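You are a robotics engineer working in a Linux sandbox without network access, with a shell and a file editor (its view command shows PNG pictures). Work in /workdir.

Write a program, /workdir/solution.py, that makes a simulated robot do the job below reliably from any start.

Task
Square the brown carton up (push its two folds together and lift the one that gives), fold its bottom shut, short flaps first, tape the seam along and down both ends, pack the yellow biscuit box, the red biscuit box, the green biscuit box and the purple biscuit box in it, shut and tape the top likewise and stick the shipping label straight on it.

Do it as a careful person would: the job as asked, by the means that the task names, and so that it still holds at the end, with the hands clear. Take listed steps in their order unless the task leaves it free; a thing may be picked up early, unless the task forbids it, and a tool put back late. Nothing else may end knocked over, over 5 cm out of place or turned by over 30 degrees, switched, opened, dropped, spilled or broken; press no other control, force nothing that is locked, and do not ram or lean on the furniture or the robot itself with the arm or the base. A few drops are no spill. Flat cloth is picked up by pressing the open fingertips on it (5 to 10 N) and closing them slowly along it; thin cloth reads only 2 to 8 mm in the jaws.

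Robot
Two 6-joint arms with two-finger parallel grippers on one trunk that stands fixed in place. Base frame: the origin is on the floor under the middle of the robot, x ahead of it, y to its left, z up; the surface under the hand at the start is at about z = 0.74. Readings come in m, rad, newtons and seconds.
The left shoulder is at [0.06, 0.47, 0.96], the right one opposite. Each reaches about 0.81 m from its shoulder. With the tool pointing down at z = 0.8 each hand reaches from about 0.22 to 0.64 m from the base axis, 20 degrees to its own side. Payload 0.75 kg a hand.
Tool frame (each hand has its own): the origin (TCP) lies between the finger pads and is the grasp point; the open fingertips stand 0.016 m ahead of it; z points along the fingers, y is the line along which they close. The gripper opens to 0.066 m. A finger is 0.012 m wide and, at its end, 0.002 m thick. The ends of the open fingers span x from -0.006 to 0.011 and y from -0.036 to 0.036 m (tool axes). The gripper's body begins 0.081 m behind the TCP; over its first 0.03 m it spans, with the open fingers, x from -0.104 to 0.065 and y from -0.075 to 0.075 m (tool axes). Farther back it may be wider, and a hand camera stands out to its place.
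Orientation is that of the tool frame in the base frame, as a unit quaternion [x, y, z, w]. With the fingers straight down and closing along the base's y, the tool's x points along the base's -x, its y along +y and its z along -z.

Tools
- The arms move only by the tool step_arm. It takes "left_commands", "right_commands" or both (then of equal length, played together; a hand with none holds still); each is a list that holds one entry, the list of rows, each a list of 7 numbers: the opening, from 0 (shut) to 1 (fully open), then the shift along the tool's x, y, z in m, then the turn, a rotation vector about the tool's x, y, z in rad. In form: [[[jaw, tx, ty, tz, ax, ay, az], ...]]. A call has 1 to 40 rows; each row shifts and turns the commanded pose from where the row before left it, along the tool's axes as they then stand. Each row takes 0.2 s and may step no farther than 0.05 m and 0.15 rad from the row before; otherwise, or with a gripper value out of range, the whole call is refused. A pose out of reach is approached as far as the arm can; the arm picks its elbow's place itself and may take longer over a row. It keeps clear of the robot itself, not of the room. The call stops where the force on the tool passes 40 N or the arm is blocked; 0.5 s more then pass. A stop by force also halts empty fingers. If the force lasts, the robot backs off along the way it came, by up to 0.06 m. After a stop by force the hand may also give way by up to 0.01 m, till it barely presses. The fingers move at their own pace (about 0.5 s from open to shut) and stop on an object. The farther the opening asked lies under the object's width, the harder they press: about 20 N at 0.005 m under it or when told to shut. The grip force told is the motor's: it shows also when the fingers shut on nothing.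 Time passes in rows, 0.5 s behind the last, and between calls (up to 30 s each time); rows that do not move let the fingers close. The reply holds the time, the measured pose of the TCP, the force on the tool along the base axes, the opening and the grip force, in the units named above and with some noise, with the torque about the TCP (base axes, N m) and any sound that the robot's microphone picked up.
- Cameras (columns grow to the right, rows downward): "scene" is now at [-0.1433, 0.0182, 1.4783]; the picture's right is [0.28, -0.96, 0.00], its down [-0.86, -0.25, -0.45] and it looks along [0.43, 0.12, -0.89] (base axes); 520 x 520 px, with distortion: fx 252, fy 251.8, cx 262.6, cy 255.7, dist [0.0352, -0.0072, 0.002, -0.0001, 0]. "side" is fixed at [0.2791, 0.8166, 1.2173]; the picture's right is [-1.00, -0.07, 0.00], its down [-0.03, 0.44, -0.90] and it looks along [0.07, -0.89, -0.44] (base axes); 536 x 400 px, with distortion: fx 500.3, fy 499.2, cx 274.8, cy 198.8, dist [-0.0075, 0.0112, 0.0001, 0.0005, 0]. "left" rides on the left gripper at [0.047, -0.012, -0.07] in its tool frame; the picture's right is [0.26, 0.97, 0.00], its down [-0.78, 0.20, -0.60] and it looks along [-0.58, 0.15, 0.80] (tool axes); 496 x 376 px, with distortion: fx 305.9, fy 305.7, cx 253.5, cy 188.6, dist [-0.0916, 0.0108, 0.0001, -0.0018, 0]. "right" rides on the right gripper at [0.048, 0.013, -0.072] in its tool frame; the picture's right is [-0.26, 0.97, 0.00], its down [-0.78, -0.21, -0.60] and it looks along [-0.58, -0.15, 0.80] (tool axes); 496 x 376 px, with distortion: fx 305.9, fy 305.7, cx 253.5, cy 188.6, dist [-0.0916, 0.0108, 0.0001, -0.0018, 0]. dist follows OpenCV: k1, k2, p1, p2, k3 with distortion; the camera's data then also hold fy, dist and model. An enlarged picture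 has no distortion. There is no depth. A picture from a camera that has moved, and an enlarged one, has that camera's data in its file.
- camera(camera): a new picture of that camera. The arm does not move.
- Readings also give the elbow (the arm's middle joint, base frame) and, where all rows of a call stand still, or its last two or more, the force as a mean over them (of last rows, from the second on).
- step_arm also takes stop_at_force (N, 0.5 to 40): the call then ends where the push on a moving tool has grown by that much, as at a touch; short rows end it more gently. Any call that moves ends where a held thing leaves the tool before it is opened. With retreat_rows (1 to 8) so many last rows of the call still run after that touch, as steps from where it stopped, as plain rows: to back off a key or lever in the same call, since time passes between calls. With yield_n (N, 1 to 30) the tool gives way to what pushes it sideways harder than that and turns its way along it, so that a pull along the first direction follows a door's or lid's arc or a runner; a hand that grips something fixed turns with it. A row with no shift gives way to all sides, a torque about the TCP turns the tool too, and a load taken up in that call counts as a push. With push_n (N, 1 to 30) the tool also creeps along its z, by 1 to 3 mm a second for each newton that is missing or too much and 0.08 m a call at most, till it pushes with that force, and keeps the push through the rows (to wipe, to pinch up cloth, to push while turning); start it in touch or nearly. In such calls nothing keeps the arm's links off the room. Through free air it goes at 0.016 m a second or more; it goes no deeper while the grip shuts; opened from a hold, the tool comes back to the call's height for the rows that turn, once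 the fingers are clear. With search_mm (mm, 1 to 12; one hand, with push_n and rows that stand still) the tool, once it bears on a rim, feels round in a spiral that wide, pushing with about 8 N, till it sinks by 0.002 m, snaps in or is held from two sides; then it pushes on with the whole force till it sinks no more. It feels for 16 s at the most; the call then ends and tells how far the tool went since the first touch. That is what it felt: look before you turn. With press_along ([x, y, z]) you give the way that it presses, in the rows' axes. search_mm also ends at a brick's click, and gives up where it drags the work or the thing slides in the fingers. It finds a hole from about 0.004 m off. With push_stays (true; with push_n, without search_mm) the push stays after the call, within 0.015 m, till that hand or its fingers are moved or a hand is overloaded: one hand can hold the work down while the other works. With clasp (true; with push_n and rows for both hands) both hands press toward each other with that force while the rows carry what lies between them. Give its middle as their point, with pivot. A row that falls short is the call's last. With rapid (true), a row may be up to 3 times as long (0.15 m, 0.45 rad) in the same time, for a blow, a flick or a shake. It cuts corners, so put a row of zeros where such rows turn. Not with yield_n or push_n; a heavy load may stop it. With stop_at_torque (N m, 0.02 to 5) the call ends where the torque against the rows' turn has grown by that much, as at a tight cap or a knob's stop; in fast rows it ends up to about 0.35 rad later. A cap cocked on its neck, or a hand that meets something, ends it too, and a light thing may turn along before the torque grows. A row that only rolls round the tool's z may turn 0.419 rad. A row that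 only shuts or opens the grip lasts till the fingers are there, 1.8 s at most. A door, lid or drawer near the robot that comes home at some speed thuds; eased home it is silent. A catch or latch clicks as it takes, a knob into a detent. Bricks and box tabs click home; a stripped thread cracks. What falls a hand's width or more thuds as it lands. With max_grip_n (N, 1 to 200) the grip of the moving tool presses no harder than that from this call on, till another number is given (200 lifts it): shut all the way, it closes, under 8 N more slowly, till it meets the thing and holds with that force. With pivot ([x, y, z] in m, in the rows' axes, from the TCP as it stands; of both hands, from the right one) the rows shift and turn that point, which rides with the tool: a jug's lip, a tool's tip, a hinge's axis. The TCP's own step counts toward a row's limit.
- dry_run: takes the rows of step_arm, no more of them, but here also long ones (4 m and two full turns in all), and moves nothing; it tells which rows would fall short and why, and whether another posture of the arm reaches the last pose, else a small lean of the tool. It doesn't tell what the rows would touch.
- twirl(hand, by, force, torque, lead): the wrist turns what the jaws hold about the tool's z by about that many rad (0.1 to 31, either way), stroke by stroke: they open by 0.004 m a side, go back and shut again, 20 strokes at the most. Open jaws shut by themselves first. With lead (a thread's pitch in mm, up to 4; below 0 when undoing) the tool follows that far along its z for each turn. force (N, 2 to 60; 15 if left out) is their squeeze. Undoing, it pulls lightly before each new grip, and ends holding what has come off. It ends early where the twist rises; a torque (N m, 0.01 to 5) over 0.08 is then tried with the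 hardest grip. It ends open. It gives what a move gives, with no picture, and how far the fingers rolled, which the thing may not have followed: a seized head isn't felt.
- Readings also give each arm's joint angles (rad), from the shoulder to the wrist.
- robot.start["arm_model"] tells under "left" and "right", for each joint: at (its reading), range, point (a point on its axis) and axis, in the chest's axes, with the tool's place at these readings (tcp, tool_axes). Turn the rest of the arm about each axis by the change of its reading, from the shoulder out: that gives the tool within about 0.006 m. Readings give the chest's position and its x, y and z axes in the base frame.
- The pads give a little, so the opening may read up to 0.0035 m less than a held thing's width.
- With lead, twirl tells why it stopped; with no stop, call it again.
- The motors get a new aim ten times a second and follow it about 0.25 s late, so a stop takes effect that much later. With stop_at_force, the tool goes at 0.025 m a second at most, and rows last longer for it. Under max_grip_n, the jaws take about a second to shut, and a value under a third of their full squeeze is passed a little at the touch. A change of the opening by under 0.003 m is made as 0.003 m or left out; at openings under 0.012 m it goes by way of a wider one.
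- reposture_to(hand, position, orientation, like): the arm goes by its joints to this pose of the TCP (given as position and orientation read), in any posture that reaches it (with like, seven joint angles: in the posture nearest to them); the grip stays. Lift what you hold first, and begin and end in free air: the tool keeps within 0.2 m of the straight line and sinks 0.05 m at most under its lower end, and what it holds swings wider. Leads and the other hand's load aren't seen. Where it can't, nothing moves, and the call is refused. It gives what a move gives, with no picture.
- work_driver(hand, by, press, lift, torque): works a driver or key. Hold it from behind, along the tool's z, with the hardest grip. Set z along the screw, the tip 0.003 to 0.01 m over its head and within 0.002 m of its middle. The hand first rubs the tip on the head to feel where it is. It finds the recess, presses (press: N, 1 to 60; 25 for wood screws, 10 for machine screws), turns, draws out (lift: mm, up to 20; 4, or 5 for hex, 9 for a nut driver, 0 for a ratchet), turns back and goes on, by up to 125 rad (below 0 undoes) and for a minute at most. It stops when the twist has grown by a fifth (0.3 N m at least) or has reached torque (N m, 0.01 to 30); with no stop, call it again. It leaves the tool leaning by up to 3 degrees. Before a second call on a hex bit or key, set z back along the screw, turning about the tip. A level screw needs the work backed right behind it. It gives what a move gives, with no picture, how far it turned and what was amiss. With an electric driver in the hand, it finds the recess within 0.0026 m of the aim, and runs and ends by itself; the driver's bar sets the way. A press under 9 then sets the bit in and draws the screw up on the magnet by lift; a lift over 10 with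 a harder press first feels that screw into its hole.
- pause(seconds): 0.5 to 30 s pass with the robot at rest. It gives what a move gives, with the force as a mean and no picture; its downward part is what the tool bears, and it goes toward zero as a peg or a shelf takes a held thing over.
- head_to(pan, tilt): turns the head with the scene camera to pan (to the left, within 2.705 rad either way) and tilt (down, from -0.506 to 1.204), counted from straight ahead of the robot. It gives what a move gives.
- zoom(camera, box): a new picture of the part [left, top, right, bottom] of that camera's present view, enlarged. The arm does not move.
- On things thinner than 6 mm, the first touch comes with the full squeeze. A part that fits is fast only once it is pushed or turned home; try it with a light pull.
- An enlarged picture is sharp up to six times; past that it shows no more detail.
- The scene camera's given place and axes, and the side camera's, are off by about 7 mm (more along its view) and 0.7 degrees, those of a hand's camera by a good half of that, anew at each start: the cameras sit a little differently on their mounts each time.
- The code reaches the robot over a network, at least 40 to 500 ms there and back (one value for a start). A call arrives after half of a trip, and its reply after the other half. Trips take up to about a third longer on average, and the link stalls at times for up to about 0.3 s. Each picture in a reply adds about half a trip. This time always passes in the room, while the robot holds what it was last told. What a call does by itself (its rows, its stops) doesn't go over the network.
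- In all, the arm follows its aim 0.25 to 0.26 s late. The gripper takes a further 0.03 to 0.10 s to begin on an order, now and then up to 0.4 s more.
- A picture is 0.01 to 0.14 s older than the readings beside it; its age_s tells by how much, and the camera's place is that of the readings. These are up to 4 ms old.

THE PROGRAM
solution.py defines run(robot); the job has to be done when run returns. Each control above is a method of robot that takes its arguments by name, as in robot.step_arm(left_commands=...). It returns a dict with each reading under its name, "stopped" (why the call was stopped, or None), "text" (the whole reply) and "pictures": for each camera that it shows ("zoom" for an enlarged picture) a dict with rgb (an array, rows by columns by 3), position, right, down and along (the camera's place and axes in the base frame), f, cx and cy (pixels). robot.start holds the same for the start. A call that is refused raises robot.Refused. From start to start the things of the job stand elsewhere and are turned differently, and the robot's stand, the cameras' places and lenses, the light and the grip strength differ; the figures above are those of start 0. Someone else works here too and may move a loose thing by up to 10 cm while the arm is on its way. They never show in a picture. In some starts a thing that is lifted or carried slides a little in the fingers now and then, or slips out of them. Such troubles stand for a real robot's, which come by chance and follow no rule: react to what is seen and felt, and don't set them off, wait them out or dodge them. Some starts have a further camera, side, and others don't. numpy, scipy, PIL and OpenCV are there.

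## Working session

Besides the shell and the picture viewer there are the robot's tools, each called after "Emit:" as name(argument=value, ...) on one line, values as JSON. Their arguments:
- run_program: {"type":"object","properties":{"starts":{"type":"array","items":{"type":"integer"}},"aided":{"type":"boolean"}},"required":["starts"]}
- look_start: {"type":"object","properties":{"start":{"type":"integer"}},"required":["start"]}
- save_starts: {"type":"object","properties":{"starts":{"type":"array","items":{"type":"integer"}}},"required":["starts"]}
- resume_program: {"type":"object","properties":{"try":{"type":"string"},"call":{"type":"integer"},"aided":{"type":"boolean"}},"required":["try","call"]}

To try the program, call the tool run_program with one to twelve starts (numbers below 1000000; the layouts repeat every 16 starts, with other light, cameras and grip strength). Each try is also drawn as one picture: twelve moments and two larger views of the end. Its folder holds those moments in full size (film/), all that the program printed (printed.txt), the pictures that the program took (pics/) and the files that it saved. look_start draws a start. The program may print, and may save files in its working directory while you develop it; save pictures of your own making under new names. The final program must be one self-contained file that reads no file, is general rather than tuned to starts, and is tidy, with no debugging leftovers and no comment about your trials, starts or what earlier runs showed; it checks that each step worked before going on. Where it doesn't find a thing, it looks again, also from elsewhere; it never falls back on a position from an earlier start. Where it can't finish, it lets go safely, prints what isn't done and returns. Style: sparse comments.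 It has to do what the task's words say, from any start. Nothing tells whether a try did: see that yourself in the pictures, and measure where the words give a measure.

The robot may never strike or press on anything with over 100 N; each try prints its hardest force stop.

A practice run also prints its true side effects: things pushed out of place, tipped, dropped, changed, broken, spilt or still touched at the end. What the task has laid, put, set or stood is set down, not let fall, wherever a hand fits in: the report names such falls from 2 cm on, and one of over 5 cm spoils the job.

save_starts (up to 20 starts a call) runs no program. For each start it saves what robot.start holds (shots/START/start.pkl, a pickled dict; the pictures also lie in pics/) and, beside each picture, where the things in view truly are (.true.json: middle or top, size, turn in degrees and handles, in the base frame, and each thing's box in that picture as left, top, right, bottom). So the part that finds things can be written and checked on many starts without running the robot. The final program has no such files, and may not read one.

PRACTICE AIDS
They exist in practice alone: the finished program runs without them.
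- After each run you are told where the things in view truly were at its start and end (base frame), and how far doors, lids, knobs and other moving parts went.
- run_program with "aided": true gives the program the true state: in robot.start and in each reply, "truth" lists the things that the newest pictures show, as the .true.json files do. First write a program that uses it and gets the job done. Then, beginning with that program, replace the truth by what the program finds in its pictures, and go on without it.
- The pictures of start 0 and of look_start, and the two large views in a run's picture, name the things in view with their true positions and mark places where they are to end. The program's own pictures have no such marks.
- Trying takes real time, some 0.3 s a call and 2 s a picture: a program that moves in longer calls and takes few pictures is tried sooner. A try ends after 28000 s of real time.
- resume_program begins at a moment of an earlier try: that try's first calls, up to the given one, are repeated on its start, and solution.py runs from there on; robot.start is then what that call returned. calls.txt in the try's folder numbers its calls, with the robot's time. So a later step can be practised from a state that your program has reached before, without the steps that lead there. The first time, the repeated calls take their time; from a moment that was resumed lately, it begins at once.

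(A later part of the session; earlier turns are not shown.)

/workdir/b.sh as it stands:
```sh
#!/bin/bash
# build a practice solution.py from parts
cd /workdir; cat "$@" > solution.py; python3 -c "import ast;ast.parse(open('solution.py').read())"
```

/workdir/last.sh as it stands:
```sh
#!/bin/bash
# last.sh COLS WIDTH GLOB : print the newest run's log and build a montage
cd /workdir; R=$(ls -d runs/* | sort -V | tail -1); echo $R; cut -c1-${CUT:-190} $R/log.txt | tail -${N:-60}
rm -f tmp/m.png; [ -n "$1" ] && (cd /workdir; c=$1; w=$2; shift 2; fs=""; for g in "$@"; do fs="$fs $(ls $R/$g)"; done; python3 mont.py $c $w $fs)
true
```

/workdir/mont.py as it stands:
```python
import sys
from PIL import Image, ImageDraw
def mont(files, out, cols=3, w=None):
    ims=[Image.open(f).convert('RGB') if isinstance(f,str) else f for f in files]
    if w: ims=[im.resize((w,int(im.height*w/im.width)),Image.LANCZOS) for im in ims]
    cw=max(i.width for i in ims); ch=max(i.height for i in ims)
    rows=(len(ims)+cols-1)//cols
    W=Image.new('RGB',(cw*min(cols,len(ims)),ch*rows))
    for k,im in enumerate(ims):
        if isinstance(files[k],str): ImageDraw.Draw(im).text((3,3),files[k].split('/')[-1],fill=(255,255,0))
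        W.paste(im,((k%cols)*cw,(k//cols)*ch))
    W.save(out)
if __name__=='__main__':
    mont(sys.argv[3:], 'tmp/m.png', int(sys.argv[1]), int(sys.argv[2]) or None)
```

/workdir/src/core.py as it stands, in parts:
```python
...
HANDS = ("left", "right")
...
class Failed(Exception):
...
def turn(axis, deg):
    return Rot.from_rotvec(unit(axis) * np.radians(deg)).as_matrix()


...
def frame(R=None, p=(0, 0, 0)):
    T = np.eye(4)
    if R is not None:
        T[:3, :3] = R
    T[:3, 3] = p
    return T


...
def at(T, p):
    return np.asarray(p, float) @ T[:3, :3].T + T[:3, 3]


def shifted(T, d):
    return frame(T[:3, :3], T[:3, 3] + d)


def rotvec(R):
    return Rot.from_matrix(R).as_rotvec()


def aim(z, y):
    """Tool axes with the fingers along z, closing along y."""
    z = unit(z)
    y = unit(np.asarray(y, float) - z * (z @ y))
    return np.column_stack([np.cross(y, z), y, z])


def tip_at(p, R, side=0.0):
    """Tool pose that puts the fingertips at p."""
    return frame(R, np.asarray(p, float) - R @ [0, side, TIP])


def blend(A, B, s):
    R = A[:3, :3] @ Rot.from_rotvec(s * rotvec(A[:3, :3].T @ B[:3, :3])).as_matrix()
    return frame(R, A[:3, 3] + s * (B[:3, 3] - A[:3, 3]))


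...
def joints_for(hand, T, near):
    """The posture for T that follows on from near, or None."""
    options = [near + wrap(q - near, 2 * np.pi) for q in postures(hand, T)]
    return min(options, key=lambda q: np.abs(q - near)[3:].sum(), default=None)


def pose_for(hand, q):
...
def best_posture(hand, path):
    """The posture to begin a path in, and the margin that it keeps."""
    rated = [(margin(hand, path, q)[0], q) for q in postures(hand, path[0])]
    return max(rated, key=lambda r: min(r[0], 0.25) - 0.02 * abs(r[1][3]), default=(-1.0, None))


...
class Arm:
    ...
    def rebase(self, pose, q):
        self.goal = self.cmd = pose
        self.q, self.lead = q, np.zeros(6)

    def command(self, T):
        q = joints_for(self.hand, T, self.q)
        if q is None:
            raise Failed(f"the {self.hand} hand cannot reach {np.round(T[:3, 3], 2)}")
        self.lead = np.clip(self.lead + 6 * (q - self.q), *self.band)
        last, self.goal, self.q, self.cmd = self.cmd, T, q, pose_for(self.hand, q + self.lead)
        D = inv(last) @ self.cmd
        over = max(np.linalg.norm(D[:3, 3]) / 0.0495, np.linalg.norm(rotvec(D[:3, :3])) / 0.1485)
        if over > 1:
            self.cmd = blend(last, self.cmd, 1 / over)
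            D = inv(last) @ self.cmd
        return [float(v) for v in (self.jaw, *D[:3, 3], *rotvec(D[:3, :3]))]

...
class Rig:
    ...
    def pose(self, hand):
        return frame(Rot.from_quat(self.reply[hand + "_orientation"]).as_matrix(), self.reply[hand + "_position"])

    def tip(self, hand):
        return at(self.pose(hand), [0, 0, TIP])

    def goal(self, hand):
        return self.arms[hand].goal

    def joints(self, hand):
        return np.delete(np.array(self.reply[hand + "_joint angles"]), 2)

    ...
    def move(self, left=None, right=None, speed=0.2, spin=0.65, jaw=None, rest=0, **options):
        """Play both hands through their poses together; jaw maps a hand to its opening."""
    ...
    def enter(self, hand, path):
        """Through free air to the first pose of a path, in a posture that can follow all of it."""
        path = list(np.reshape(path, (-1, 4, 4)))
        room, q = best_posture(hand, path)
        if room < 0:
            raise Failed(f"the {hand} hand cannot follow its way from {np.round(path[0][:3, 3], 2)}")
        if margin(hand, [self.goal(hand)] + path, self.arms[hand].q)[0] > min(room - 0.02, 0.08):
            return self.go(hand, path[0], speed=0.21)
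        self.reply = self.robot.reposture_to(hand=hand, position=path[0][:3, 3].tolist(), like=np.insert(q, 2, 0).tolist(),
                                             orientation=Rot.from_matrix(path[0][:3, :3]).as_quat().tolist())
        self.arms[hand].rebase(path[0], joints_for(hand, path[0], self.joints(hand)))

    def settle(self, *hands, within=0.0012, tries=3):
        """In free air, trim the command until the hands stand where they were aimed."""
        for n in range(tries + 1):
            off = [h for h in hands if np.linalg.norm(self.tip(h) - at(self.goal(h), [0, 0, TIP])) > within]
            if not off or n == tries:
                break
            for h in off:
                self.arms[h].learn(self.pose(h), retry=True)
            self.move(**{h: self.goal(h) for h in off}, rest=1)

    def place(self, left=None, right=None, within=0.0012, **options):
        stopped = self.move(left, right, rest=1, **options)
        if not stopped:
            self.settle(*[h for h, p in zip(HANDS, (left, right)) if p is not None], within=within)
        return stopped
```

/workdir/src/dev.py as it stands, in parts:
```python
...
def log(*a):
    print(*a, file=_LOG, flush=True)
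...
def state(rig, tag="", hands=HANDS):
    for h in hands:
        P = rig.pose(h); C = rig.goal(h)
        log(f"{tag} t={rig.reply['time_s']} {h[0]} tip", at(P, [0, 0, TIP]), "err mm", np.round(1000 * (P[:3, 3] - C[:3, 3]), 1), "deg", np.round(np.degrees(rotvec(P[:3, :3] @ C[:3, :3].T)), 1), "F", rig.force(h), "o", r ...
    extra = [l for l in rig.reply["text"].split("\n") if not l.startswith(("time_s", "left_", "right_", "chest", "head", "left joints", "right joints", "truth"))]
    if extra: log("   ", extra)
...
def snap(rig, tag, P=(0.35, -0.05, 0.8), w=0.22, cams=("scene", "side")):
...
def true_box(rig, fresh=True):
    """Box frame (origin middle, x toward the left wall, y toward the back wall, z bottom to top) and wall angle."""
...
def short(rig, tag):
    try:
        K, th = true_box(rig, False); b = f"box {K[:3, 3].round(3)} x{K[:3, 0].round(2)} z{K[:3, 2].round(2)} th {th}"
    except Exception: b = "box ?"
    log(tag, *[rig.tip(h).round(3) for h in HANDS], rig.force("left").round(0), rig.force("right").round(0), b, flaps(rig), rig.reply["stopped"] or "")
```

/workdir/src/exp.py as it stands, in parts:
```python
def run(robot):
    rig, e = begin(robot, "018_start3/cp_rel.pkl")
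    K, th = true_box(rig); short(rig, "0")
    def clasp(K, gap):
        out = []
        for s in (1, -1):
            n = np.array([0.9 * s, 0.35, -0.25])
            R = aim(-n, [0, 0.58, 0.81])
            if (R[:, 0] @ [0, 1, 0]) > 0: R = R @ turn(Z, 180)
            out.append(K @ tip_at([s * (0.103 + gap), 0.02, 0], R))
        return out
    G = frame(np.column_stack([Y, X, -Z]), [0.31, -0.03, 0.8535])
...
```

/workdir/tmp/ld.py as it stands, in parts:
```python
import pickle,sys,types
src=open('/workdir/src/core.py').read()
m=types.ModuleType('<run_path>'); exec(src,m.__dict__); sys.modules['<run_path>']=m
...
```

View /workdir/tmp/m.png

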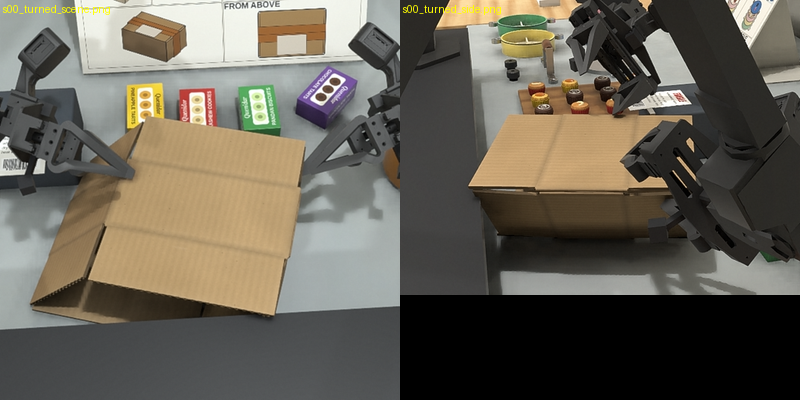

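```bash
cd /workdir
python3 - <<'EOF'
s=open('src/core.py').read()
a=s.index('        self.reply = self.robot.reposture_to('); b=s.index('    def settle(self')
s=s[:a]+'''        arm, q0 = self.arms[hand], self.arms[hand].q
        sweep = [pose_for(hand, q0 + s * (q - q0)) for s in np.linspace(0, 1, 50)]
        n = 1 + int(49 * max(max(np.linalg.norm(B[:3, 3] - A[:3, 3]) / 0.04, np.linalg.norm(rotvec(A[:3, :3].T @ B[:3, :3])) / 0.13)
                             for A, B in zip(sweep, sweep[1:])))
        rows = [arm.command(pose_for(hand, v), v) for v in np.linspace(q0, q, n + 1)[1:]]
        for first in range(0, n, 40):
            self.reply = self.robot.step_arm(**{hand + "_commands": [rows[first:first + 40]]})
        if self.reply["stopped"] or np.abs(self.joints(hand) - q).max() > 0.3:
            arm.rebase(self.pose(hand), self.joints(hand))
            raise Failed(f"the {hand} arm did not get into its posture")

'''+s[b:]
s=s.replace('''    def command(self, T):
        q = joints_for(self.hand, T, self.q)
        if q is None:
            raise Failed(f"the {self.hand} hand cannot reach {np.round(T[:3, 3], 2)}")
''','''    def command(self, T, q=None):
        q = joints_for(self.hand, T, self.q) if q is None else q
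''')
open('src/core.py','w').write(s)
s=open('src/exp.py').read()
a=s.index('    def clasp('); b=s.index('    K, th = true_box(rig)\n    mark')
s=s[:a]+'''    RL = aim([0.15, -1, -0.9], [1, 0, 0]); RL = RL if RL[2, 0] < 0 else RL @ turn(Z, 180)
    def clasp(K, gap):
        R = aim([1, -0.27, 0], [0, 0, 1]); R = R if R[1, 0] < 0 else R @ turn(Z, 180)
        return tip_at(at(K, [0.103 + gap, 0.012, 0]), RL), K @ tip_at([-0.103 - gap, 0.012, 0], R)
    G = frame(np.column_stack([Y, X, -Z]), [0.31, -0.03, 0.8535])
    up = lambda K, z: frame(K[:3, :3], [*K[:2, 3], z])
    path = [blend(up(K, 0.905), up(G, 0.905), s) for s in np.linspace(0, 1, 10)] + [up(G, 0.865)]
    P = [clasp(k, -0.007) for k in path]
    rig.move(right=shifted(rig.goal("right"), [0, -0.12, 0.08]), jaw={"left": 0.0, "right": 0.7})
    for i, h in enumerate(HANDS):
        way = [clasp(up(K, 0.92), 0.04)[i], clasp(K, 0.03)[i]] + [p[i] for p in P]
        log(best_posture(h, way)); rig.enter(h, way); state(rig, "enter", [h]); log(rig.joints(h))
    rig.place(*clasp(K, 0.025), within=0.002); short(rig, "near")
    gap = -0.008
    for n in range(3):
        rig.move(*clasp(K, gap), speed=0.04, rest=1)
        lag = (rig.tip("left") - rig.tip("right")) @ K[:3, 0] - 2 * (0.103 + gap)
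        short(rig, f"clasp {gap:.4f} {lag:.4f}")
        if lag > 0.009: break
        gap -= (0.013 - lag) / 2
    P = [clasp(k, gap) for k in path]
    rig.move([p[0] for p in P], [p[1] for p in P], speed=0.1, rest=1); short(rig, "turned")
    snap(rig, "turned", P=(0.31, -0.03, 0.85))
    rig.move(*clasp(G, gap), speed=0.04, rest=1); short(rig, "down")
    rig.move(*clasp(G, 0.02), speed=0.04, rest=1); short(rig, "free")
'''+s[b:]
open('src/exp.py','w').write(s)
EOF
./b.sh src/core.py src/dev.py src/exp.py
```

```text
(no output)
```

Emit:
resume_program(try="runs/018_start3", call=48, aided=true)

```text
start 3: the program ran to its end; ended at 105 s after 28 calls; force stops 0; side effects: none; picture: runs/022_start3/film.png
truly, at the start (base frame, m): brown carton middle [0.33, 0.002, 0.742], turned -90.0 degrees; yellow biscuit box middle [0.529, 0.051, 0.756], turned -179.0 degrees; brown carton inside top [0.29, 0.002, 0.811], turned -90.0 degrees; red biscuit box middle [0.515, -0.021, 0.756], turned -1.0 degrees; green biscuit box middle [0.515, -0.105, 0.756], turned 1.0 degrees; purple biscuit box middle [0.541, -0.204, 0.756], turned 139.0 degrees; shipping label middle [0.433, 0.2, 0.815], turned -90.0 degrees; brown carton back wall middle [0.33, -0.132, 0.75], turned to 178.0 degrees (shut 90.0, open 0.0); brown carton right wall middle [0.33, -0.165, 0.744], turned to 2.0 degrees (shut 90.0, open 0.0); brown carton back bottom flap middle [0.25, -0.132, 0.75], turned to 0.0 degrees (shut 90.0, open 0.0); brown carton back top flap middle [0.41, -0.132, 0.75], turned to 0.0 degrees (shut 90.0, open 0.0); brown carton right bottom flap middle [0.254, -0.165, 0.744], turned to -0.0 degrees (shut 90.0, open 0.0); brown carton right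 top flap middle [0.406, -0.165, 0.744], turned to -0.0 degrees (shut 90.0, open 0.0); brown carton left bottom flap middle [0.254, 0.035, 0.748], turned to 0.0 degrees (shut 90.0, open 0.0); brown carton front bottom flap middle [0.25, 0.002, 0.742], turned to 0.0 degrees (shut 90.0, open 0.0); red tape gun middle [0.383, -0.327, 0.769], turned 0.0 degrees
truly, at the end (base frame, m): brown carton middle [0.343, 0.044, 0.742], turned -96.0 degrees; yellow biscuit box middle [0.529, 0.051, 0.756], turned -179.0 degrees; red biscuit box middle [0.515, -0.021, 0.756], turned -1.0 degrees; green biscuit box middle [0.515, -0.105, 0.756], turned 1.0 degrees; purple biscuit box middle [0.541, -0.204, 0.756], turned 139.0 degrees; shipping label middle [0.433, 0.2, 0.815], turned -90.0 degrees; brown carton back wall middle [0.334, -0.034, 0.855], turned to 125.8 degrees (shut 90.0, open 0.0); brown carton back top flap middle [0.414, -0.043, 0.855], turned to -0.2 degrees (shut 90.0, open 0.0); brown carton back bottom flap middle [0.255, -0.025, 0.855], turned to 0.0 degrees (shut 90.0, open 0.0); brown carton right wall middle [0.328, -0.096, 0.797], turned to 54.2 degrees (shut 90.0, open 0.0); brown carton right top flap middle [0.404, -0.104, 0.797], turned to -0.0 degrees (shut 90.0, open 0.0); brown carton left wall middle [0.35, 0.106, 0.8], turned to 54.2 degrees (shut 90.0, open 0.0); brown carton left bottom flap middle [0.274, 0.114, 0.8], turned to -0.0 degrees (shut 90.0, open 0.0); brown carton right bottom flap middle [0.252, -0.088, 0.797], turned to -0.0 degrees (shut 90.0, open 0.0); brown carton left top flap middle [0.425, 0.097, 0.799], turned to 1.4 degrees (shut 90.0, open 0.0); label feeder middle [0.471, 0.2, 0.777], turned -90.0 degrees
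truly, parts that move: brown carton back wall turns from 90 (shut) to 0 (open) degrees: 178 at the start, 99.3 to 178 on the way, 125.8 at the end; brown carton right wall turns from 90 (shut) to 0 (open) degrees: 2 at the start, 2 to 80.7 on the way, 54.2 at the end; brown carton back bottom flap turns from 90 (shut) to 0 (open) degrees: 0 at the start, 0 to 0 on the way, 0 at the end; brown carton back top flap turns from 90 (shut) to 0 (open) degrees: 0 at the start, -0.2 to 0 on the way, -0.2 at the end; brown carton right bottom flap turns from 90 (shut) to 0 (open) degrees: -0 at the start, -0 to -0 on the way, -0 at the end; brown carton right top flap turns from 90 (shut) to 0 (open) degrees: -0 at the start, -0 to -0 on the way, -0 at the end; brown carton left bottom flap turns from 90 (shut) to 0 (open) degrees: 0 at the start, 0 to 0 on the way, -0 at the end; brown carton front bottom flap turns from 90 (shut) to 0 (open) degrees: 0 at the start, 0 to 1 on the way, 0.9 at the end
```

```bash
cd /workdir && CUT=260 N=40 ./last.sh 3 400 's0*scene*' 's0*side*'
```

```text
runs/022_start3
0 [0.31  0.264 0.972] [ 0.34  -0.004  0.909] [ 0. -1. -1.] [ 1.  2. -3.] box [0.337 0.012 0.811] x[0.07 1.   0.  ] z[ 1.   -0.07  0.  ] th 80.7 bb=-0 lb=-0 rb=-0 bt=-0 lt=1 rt=-0 
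(np.float64(0.33098420125269523), array([ 0.5356,  0.0268,  2.1975,  1.1767,  0.6774, -1.8635]))
enter t=67.8 l tip [0.3445 0.1544 0.93  ] err mm [-2.7 -0.  -2.5] deg [-0.2  0.4  0.2] F [-5.3  4.   1.1] o 0.0 17.1 
[ 0.538  0.028  2.206  1.19   0.674 -1.871]
(np.float64(0.30920413871054664), array([ 0.4804,  0.216 ,  2.3589, -1.2322, -1.0594,  0.5494]))
enter t=71.3 r tip [ 0.3244 -0.1322  0.9297] err mm [-2.3 -1.3 -1.7] deg [-0.4  0.9  0. ] F [-5.6 -1.6  2.4] o 0.046 0.1 
[ 0.48   0.215  2.363  1.901  1.054 -2.576]
near [0.345 0.138 0.823] [ 0.329 -0.116  0.824] [ 2. -2. -4.] [ 3.  3. -8.] box [0.337 0.012 0.81 ] x[0.07 1.   0.  ] z[ 1.   -0.07  0.  ] th 80.7 lb=-0 rb=-0 bt=-0 lt=1 rt=-0 
clasp -0.0080 0.0107 [0.347 0.113 0.822] [ 0.333 -0.088  0.819] [-4.  7.  4.] [-4. -8.  4.] box [0.343 0.014 0.809] x[0.1  0.99 0.  ] z[ 0.99 -0.1   0.  ] th 77.4 bb=-0 fb=1 lb=-0 rb=-0 bt=-0 lt=1 rt=-0 
turned [0.324 0.067 0.867] [ 0.321 -0.125  0.866] [ 0. -1.  4.] [-6. -2.  5.] box [0.339 0.01  0.802] x[0.11 0.99 0.01] z[ 0.99 -0.11  0.  ] th 59.1 bb=0 fb=1 lb=-0 rb=-0 bt=-0 lt=1 rt=-0 
down [0.324 0.066 0.856] [ 0.321 -0.125  0.854] [ 0. -1.  4.] [-5. -1.  5.] box [0.339 0.006 0.799] x[0.11 0.99 0.  ] z[ 0.99 -0.11  0.  ] th 54.6 bb=0 fb=1 lb=-0 rb=-0 bt=-0 lt=1 rt=-0 
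free [0.323 0.092 0.856] [ 0.319 -0.152  0.855] [ 6. -5. -4.] [ 4.  2. -7.] box [0.339 0.005 0.799] x[0.11 0.99 0.01] z[ 0.99 -0.11  0.  ] th 54.5 bb=0 fb=1 lb=-0 rb=-0 bt=-0 lt=1 rt=-0 
## checkpoint stood: call 63
[0.688 0.054 1.841 0.382 1.002 0.52 ]
[0.71  0.087 1.812 0.375 1.014 0.55 ]
45 [0.342 0.08  0.927] [ 0.34  -0.07   0.921] [-5.  7. -0.] [-6. -7. -0.] box [0.339 0.005 0.799] x[0.11 0.99 0.01] z[ 0.99 -0.11  0.  ] th 54.5 bb=0 fb=1 lb=-0 rb=-0 bt=-0 lt=1 rt=-0 
90 [0.343 0.064 0.898] [ 0.341 -0.055  0.893] [ 1. -0.  4.] [2. 1. 3.] box [0.339 0.005 0.799] x[0.11 0.99 0.01] z[ 0.99 -0.11  0.  ] th 54.5 bb=0 fb=1 lb=-0 rb=-0 bt=-0 lt=1 rt=-0 
120 [0.34  0.068 0.875] [ 0.339 -0.061  0.87 ] [ 0. -2.  2.] [-1.  1.  4.] box [0.339 0.005 0.799] x[0.11 0.99 0.01] z[ 0.99 -0.11  0.  ] th 54.5 bb=0 fb=1 lb=-0 rb=-0 bt=-0 lt=1 rt=-0 
140 [0.34  0.078 0.863] [ 0.34  -0.071  0.86 ] [ 3. -4.  0.] [2. 4. 1.] box [0.339 0.005 0.799] x[0.11 0.99 0.01] z[ 0.99 -0.11  0.  ] th 54.5 bb=0 fb=1 lb=-0 rb=-0 bt=-0 lt=1 rt=-0 
rel [0.339 0.122 0.991] [ 0.34  -0.115  0.985] [ 1. -1. -5.] [ 1.  0. -5.] box [0.339 0.005 0.799] x[0.11 0.99 0.01] z[ 0.99 -0.11 -0.  ] th 54.2 bb=0 lb=-0 rb=-0 bt=-0 lt=1 rt=-0 
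## checkpoint short: call 76
```

View /workdir/tmp/m.png

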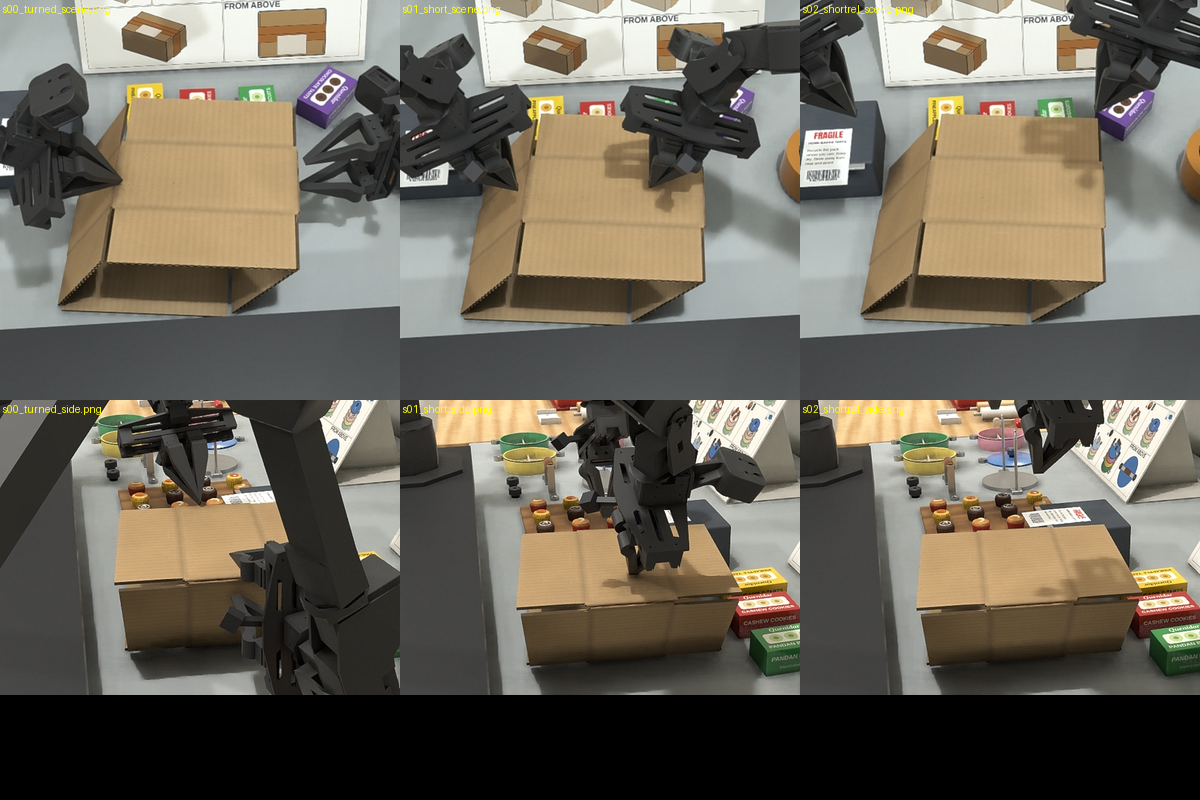

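```bash
cd /workdir && ls && ls runs && wc -l src/*.py
```

```text
b.sh
last.sh
mont.py
pics
runs
shots
solution.py
src
start0
tmp
tools.py
002_start3
003_start3
004_start3
005_start4
006_start3
007_start3
008_start3
009_start3
010_start3
011_start3
012_start3
013_start3
014_start3
015_start3
016_start3
017_start3
018_start3
019_start3
020_start3
021_start3
022_start3
  303 src/core.py
   86 src/dev.py
   44 src/exp.py
  433 total
```

```bash
cd /workdir && cat src/core.py
```

```text
import cv2
import numpy as np
from scipy.optimize import least_squares
from scipy.spatial.transform import Rotation as Rot

TABLE = 0.74
TIP = 0.016
HANDS = ("left", "right")
X, Y, Z = np.eye(3)


class Failed(Exception):
    pass


def unit(v):
    v = np.asarray(v, float)
    return v / np.linalg.norm(v)


def turn(axis, deg):
    return Rot.from_rotvec(unit(axis) * np.radians(deg)).as_matrix()


def wrap(deg, period=360.0):
    return (deg + period / 2) % period - period / 2


def frame(R=None, p=(0, 0, 0)):
    T = np.eye(4)
    if R is not None:
        T[:3, :3] = R
    T[:3, 3] = p
    return T


def inv(T):
    return frame(T[:3, :3].T, -T[:3, :3].T @ T[:3, 3])


def at(T, p):
    return np.asarray(p, float) @ T[:3, :3].T + T[:3, 3]


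def shifted(T, d):
    return frame(T[:3, :3], T[:3, 3] + d)


def rotvec(R):
    return Rot.from_matrix(R).as_rotvec()


def aim(z, y):
    """Tool axes with the fingers along z, closing along y."""
    z = unit(z)
    y = unit(np.asarray(y, float) - z * (z @ y))
    return np.column_stack([np.cross(y, z), y, z])


def tip_at(p, R, side=0.0):
    """Tool pose that puts the fingertips at p."""
    return frame(R, np.asarray(p, float) - R @ [0, side, TIP])


def blend(A, B, s):
    R = A[:3, :3] @ Rot.from_rotvec(s * rotvec(A[:3, :3].T @ B[:3, :3])).as_matrix()
    return frame(R, A[:3, 3] + s * (B[:3, 3] - A[:3, 3]))


SHOULDER = {"left": np.array([0.06, 0.47, 0.96]), "right": np.array([0.06, -0.47, 0.96])}
UPPER, FORE, WRIST, CROOK = np.hypot(0.3, 0.06), 0.3, 0.1997, np.arctan2(0.06, 0.3)
LIMITS = np.array([[-3.054, 3.054], [-1.815, 1.221], [0.035, 3.106], [-3.054, 3.054], [-1.832, 2.199], [-3.054, 3.054]])


def postures(hand, T):
    """The sets of six joint angles that give a tool pose, limits aside."""
    s = 1.0 if hand == "right" else -1.0
    w = T[:3, 3] - WRIST * T[:3, 2] - SHOULDER[hand]
    head, r, d = np.arctan2(w[1], w[0]), np.hypot(w[0], w[1]), np.linalg.norm(w)
    if not abs(UPPER - FORE) < d < UPPER + FORE:
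        return []
    lean = np.arctan2(r, w[2]) - np.arccos((UPPER ** 2 + d * d - FORE ** 2) / (2 * UPPER * d))
    dip = np.arctan2(UPPER * np.cos(lean) - w[2], r - UPPER * np.sin(lean))
    M = (turn(Z, np.degrees(head)) @ turn(Y, np.degrees(dip) + 90)).T @ T[:3, :3]
    bend = np.arccos(np.clip(M[2, 2], -1, 1))
    a, b = np.arctan2(M[1, 2], M[0, 2]), np.arctan2(M[2, 1], -M[2, 0])
    options = []
    for roll, pitch, spin in ((a, bend, b), (a + np.pi, -bend, b + np.pi)):
        q = np.array([s * head, lean - CROOK, dip + np.pi / 2 - lean + CROOK, s * roll, pitch, s * spin])
        q[[3, 5]] = wrap(q[[3, 5]], 2 * np.pi)
        options.append(q)
    return options


def joints_for(hand, T, near):
    """The posture for T that follows on from near, or None."""
    options = [near + wrap(q - near, 2 * np.pi) for q in postures(hand, T)]
    return min(options, key=lambda q: np.abs(q - near)[3:].sum(), default=None)


def pose_for(hand, q):
    s = 1.0 if hand == "right" else -1.0
    head, lean, elbow, roll, pitch, spin = np.degrees(q) * [s, 1, 1, s, 1, s]
    upper = turn(Z, head) @ turn(Y, lean)
    fore = upper @ turn(Y, elbow)
    R = fore @ turn(Z, roll) @ turn(Y, pitch) @ turn(Z, spin)
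    return frame(R, SHOULDER[hand] + upper @ [0.06, 0, 0.3] + FORE * fore[:, 2] + WRIST * R[:, 2])


def slack(q):
    return -1.0 if q is None else min((q - LIMITS[:, 0]).min(), (LIMITS[:, 1] - q).min())


def between(A, B, step=0.02, swing=0.1):
    n = max(np.linalg.norm(B[:3, 3] - A[:3, 3]) / step, np.linalg.norm(rotvec(A[:3, :3].T @ B[:3, :3])) / swing)
    n = max(1, int(np.ceil(n - 1e-6)))
    return [blend(A, B, (k + 1) / n) for k in range(n)]


def margin(hand, path, q):
    """How far a path stays from the joint limits and a straight wrist, and its last posture."""
    worst = 1.0
    for A, B in zip(path[:1] + path, path):
        for T in between(A, B):
            last, q = q, joints_for(hand, T, q)
            if q is None:
                return -1.0, last
            worst = min(worst, slack(q), abs(q[4]) - 0.12, 0.6 - np.abs(q - last).max())
    return worst, q


def best_posture(hand, path):
    """The posture to begin a path in, and the margin that it keeps."""
    rated = [(margin(hand, path, q)[0], q) for q in postures(hand, path[0])]
    return max(rated, key=lambda r: min(r[0], 0.25) - 0.02 * abs(r[1][3]), default=(-1.0, None))


class View:
    """A picture with its camera."""

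    def __init__(self, pic, fix=None):
        self.rgb = pic["rgb"]
        self.K = np.array([[pic["f"], 0, pic["cx"]], [0, pic.get("fy", pic["f"]), pic["cy"]], [0, 0, 1.0]])
        self.dist = np.array(pic.get("dist", np.zeros(5)), float)
        R = Rot.from_matrix(np.column_stack([pic["right"], pic["down"], pic["along"]])).as_matrix()
        self.told = frame(R, pic["position"])
        self.T = self.told if fix is None else self.told @ fix

    def project(self, P):
        c = at(inv(self.T), P)
        x, y = c[..., 0] / c[..., 2], c[..., 1] / c[..., 2]
        k1, k2, p1, p2 = self.dist[:4]
        r2 = x * x + y * y
        k = 1 + k1 * r2 + k2 * r2 * r2
        u = x * k + 2 * p1 * x * y + p2 * (r2 + 2 * x * x)
        v = y * k + p1 * (r2 + 2 * y * y) + 2 * p2 * x * y
        return np.stack([self.K[0, 0] * u + self.K[0, 2], self.K[1, 1] * v + self.K[1, 2]], -1)

    def rays(self, uv):
        n = cv2.undistortPoints(np.asarray(uv, float).reshape(-1, 1, 2), self.K, self.dist).reshape(-1, 2)
        return np.column_stack([n, np.ones(len(n))]) @ self.T[:3, :3].T

    def on_plane(self, uv, z):
        d = self.rays(uv)
        return self.T[:3, 3] + d * ((z - self.T[2, 3]) / d[:, 2])[:, None]


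class Arm:
    """One arm's aim, and the lead that its command needs to overcome joint friction."""

    def __init__(self, hand, pose, q):
        self.hand, self.jaw = hand, 1.0
        self.band = np.array([[-6, -18, -4, -6, -5, -6], [6, 6, 12, 6, 4, 6]]) * 1e-3
        self.rebase(pose, q)

    def rebase(self, pose, q):
        self.goal = self.cmd = pose
        self.q, self.lead = q, np.zeros(6)

    def command(self, T, q=None):
        q = joints_for(self.hand, T, self.q) if q is None else q
        self.lead = np.clip(self.lead + 6 * (q - self.q), *self.band)
        last, self.goal, self.q, self.cmd = self.cmd, T, q, pose_for(self.hand, q + self.lead)
        D = inv(last) @ self.cmd
        over = max(np.linalg.norm(D[:3, 3]) / 0.0495, np.linalg.norm(rotvec(D[:3, :3])) / 0.1485)
        if over > 1:
            self.cmd = blend(last, self.cmd, 1 / over)
            D = inv(last) @ self.cmd
        return [float(v) for v in (self.jaw, *D[:3, 3], *rotvec(D[:3, :3]))]

    def learn(self, measured, retry):
        miss = wrap(self.q - joints_for(self.hand, measured, self.q), 2 * np.pi)
        for j, e in enumerate(np.clip(miss, -0.02, 0.02)):
            for side in (0, 1):
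                if abs(self.lead[j] - self.band[side, j]) < 5e-4:
                    self.band[side, j] += e * (0.9 if retry else 0.4)
                    self.band[1 - side, j] += 0.25 * e
                    break
            if self.band[1, j] - self.band[0, j] < 0.004:
                self.band[:, j] = self.band[:, j].mean() + np.array([-0.002, 0.002])
            if retry and abs(e) > (0.0012 if j < 3 else 0.003):
                self.lead[j] = self.band[int(e > 0), j]


class Rig:
    """The two arms, commanded by poses in the base frame."""

    def __init__(self, robot):
        self.robot = robot
        self.reply = robot.start
        self.arms = {h: Arm(h, self.pose(h), self.joints(h)) for h in HANDS}

    def pose(self, hand):
        return frame(Rot.from_quat(self.reply[hand + "_orientation"]).as_matrix(), self.reply[hand + "_position"])

    def tip(self, hand):
        return at(self.pose(hand), [0, 0, TIP])

    def goal(self, hand):
        return self.arms[hand].goal

    def joints(self, hand):
        return np.delete(np.array(self.reply[hand + "_joint angles"]), 2)

    def force(self, hand):
        return np.array(self.reply[hand + "_ft_force"])

    def opening(self, hand):
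        return self.reply[hand + "_opening"]

    def move(self, left=None, right=None, speed=0.2, spin=0.65, jaw=None, rest=0, **options):
        """Play both hands through their poses together; jaw maps a hand to its opening."""
        paths = {h: list(np.reshape(p, (-1, 4, 4))) for h, p in zip(HANDS, (left, right)) if p is not None}
        for h, width in (jaw or {}).items():
            self.arms[h].jaw = width
            paths.setdefault(h, [self.goal(h)])
        steps = {h: [self.goal(h)] for h in paths}
        for i in range(max(map(len, paths.values()))):
            ends = {h: (steps[h][-1], p[min(i, len(p) - 1)]) for h, p in paths.items()}
            n = max(max(np.linalg.norm(B[:3, 3] - A[:3, 3]) / min(0.2 * speed, 0.042),
                        np.linalg.norm(rotvec(A[:3, :3].T @ B[:3, :3])) / min(0.2 * spin, 0.135))
                    for A, B in ends.values())
            n = max(1, int(np.ceil(n - 1e-6)))
            for h, (A, B) in ends.items():
                steps[h] += [blend(A, B, (k + 1) / n) for k in range(n)]
        steps = {h: s[1:] + s[-1:] * rest for h, s in steps.items()}
        for h, s in steps.items():
            q = self.arms[h].q
            for T in s:
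                q = joints_for(h, T, q)
                if slack(q) < 0:
                    raise Failed(f"the {h} hand cannot reach {np.round(T[:3, 3], 2)}")
        for first in range(0, len(next(iter(steps.values()))), 40):
            rows = {h + "_commands": [[self.arms[h].command(T) for T in s[first:first + 40]]] for h, s in steps.items()}
            self.reply = self.robot.step_arm(**rows, **options)
            for h in steps:
                D = inv(self.goal(h)) @ self.pose(h)
                if np.linalg.norm(D[:3, 3]) > 0.04 or np.linalg.norm(rotvec(D[:3, :3])) > 0.2:
                    self.reply["stopped"] = self.reply["stopped"] or f"the {h} hand fell short"
            if self.reply["stopped"] or "push_n" in options:
                for h in steps:
                    self.arms[h].rebase(self.pose(h), self.joints(h))
                if self.reply["stopped"]:
                    return self.reply["stopped"]
        return None

    def go(self, hand, path, jaw=None, **options):
        return self.move(**{hand: path}, jaw=None if jaw is None else {hand: jaw}, **options)

    def enter(self, hand, path):
        """Through free air to the first pose of a path, in a posture that can follow all of it."""
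        path = list(np.reshape(path, (-1, 4, 4)))
        room, q = best_posture(hand, path)
        if room < 0:
            raise Failed(f"the {hand} hand cannot follow its way from {np.round(path[0][:3, 3], 2)}")
        if margin(hand, [self.goal(hand)] + path, self.arms[hand].q)[0] > min(room - 0.02, 0.08):
            return self.go(hand, path[0], speed=0.21)
        arm, q0 = self.arms[hand], self.arms[hand].q
        sweep = [pose_for(hand, q0 + s * (q - q0)) for s in np.linspace(0, 1, 50)]
        n = 1 + int(49 * max(max(np.linalg.norm(B[:3, 3] - A[:3, 3]) / 0.04, np.linalg.norm(rotvec(A[:3, :3].T @ B[:3, :3])) / 0.13)
                             for A, B in zip(sweep, sweep[1:])))
        rows = [arm.command(pose_for(hand, v), v) for v in np.linspace(q0, q, n + 1)[1:]]
        for first in range(0, n, 40):
            self.reply = self.robot.step_arm(**{hand + "_commands": [rows[first:first + 40]]})
        if self.reply["stopped"] or np.abs(self.joints(hand) - q).max() > 0.3:
            arm.rebase(self.pose(hand), self.joints(hand))
            raise Failed(f"the {hand} arm did not get into its posture")

    def settle(self, *hands, within=0.0012, tries=3):
        """In free air, trim the command until the hands stand where they were aimed."""
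        for n in range(tries + 1):
            off = [h for h in hands if np.linalg.norm(self.tip(h) - at(self.goal(h), [0, 0, TIP])) > within]
            if not off or n == tries:
                break
            for h in off:
                self.arms[h].learn(self.pose(h), retry=True)
            self.move(**{h: self.goal(h) for h in off}, rest=1)

    def place(self, left=None, right=None, within=0.0012, **options):
        stopped = self.move(left, right, rest=1, **options)
        if not stopped:
            self.settle(*[h for h, p in zip(HANDS, (left, right)) if p is not None], within=within)
        return stopped
```

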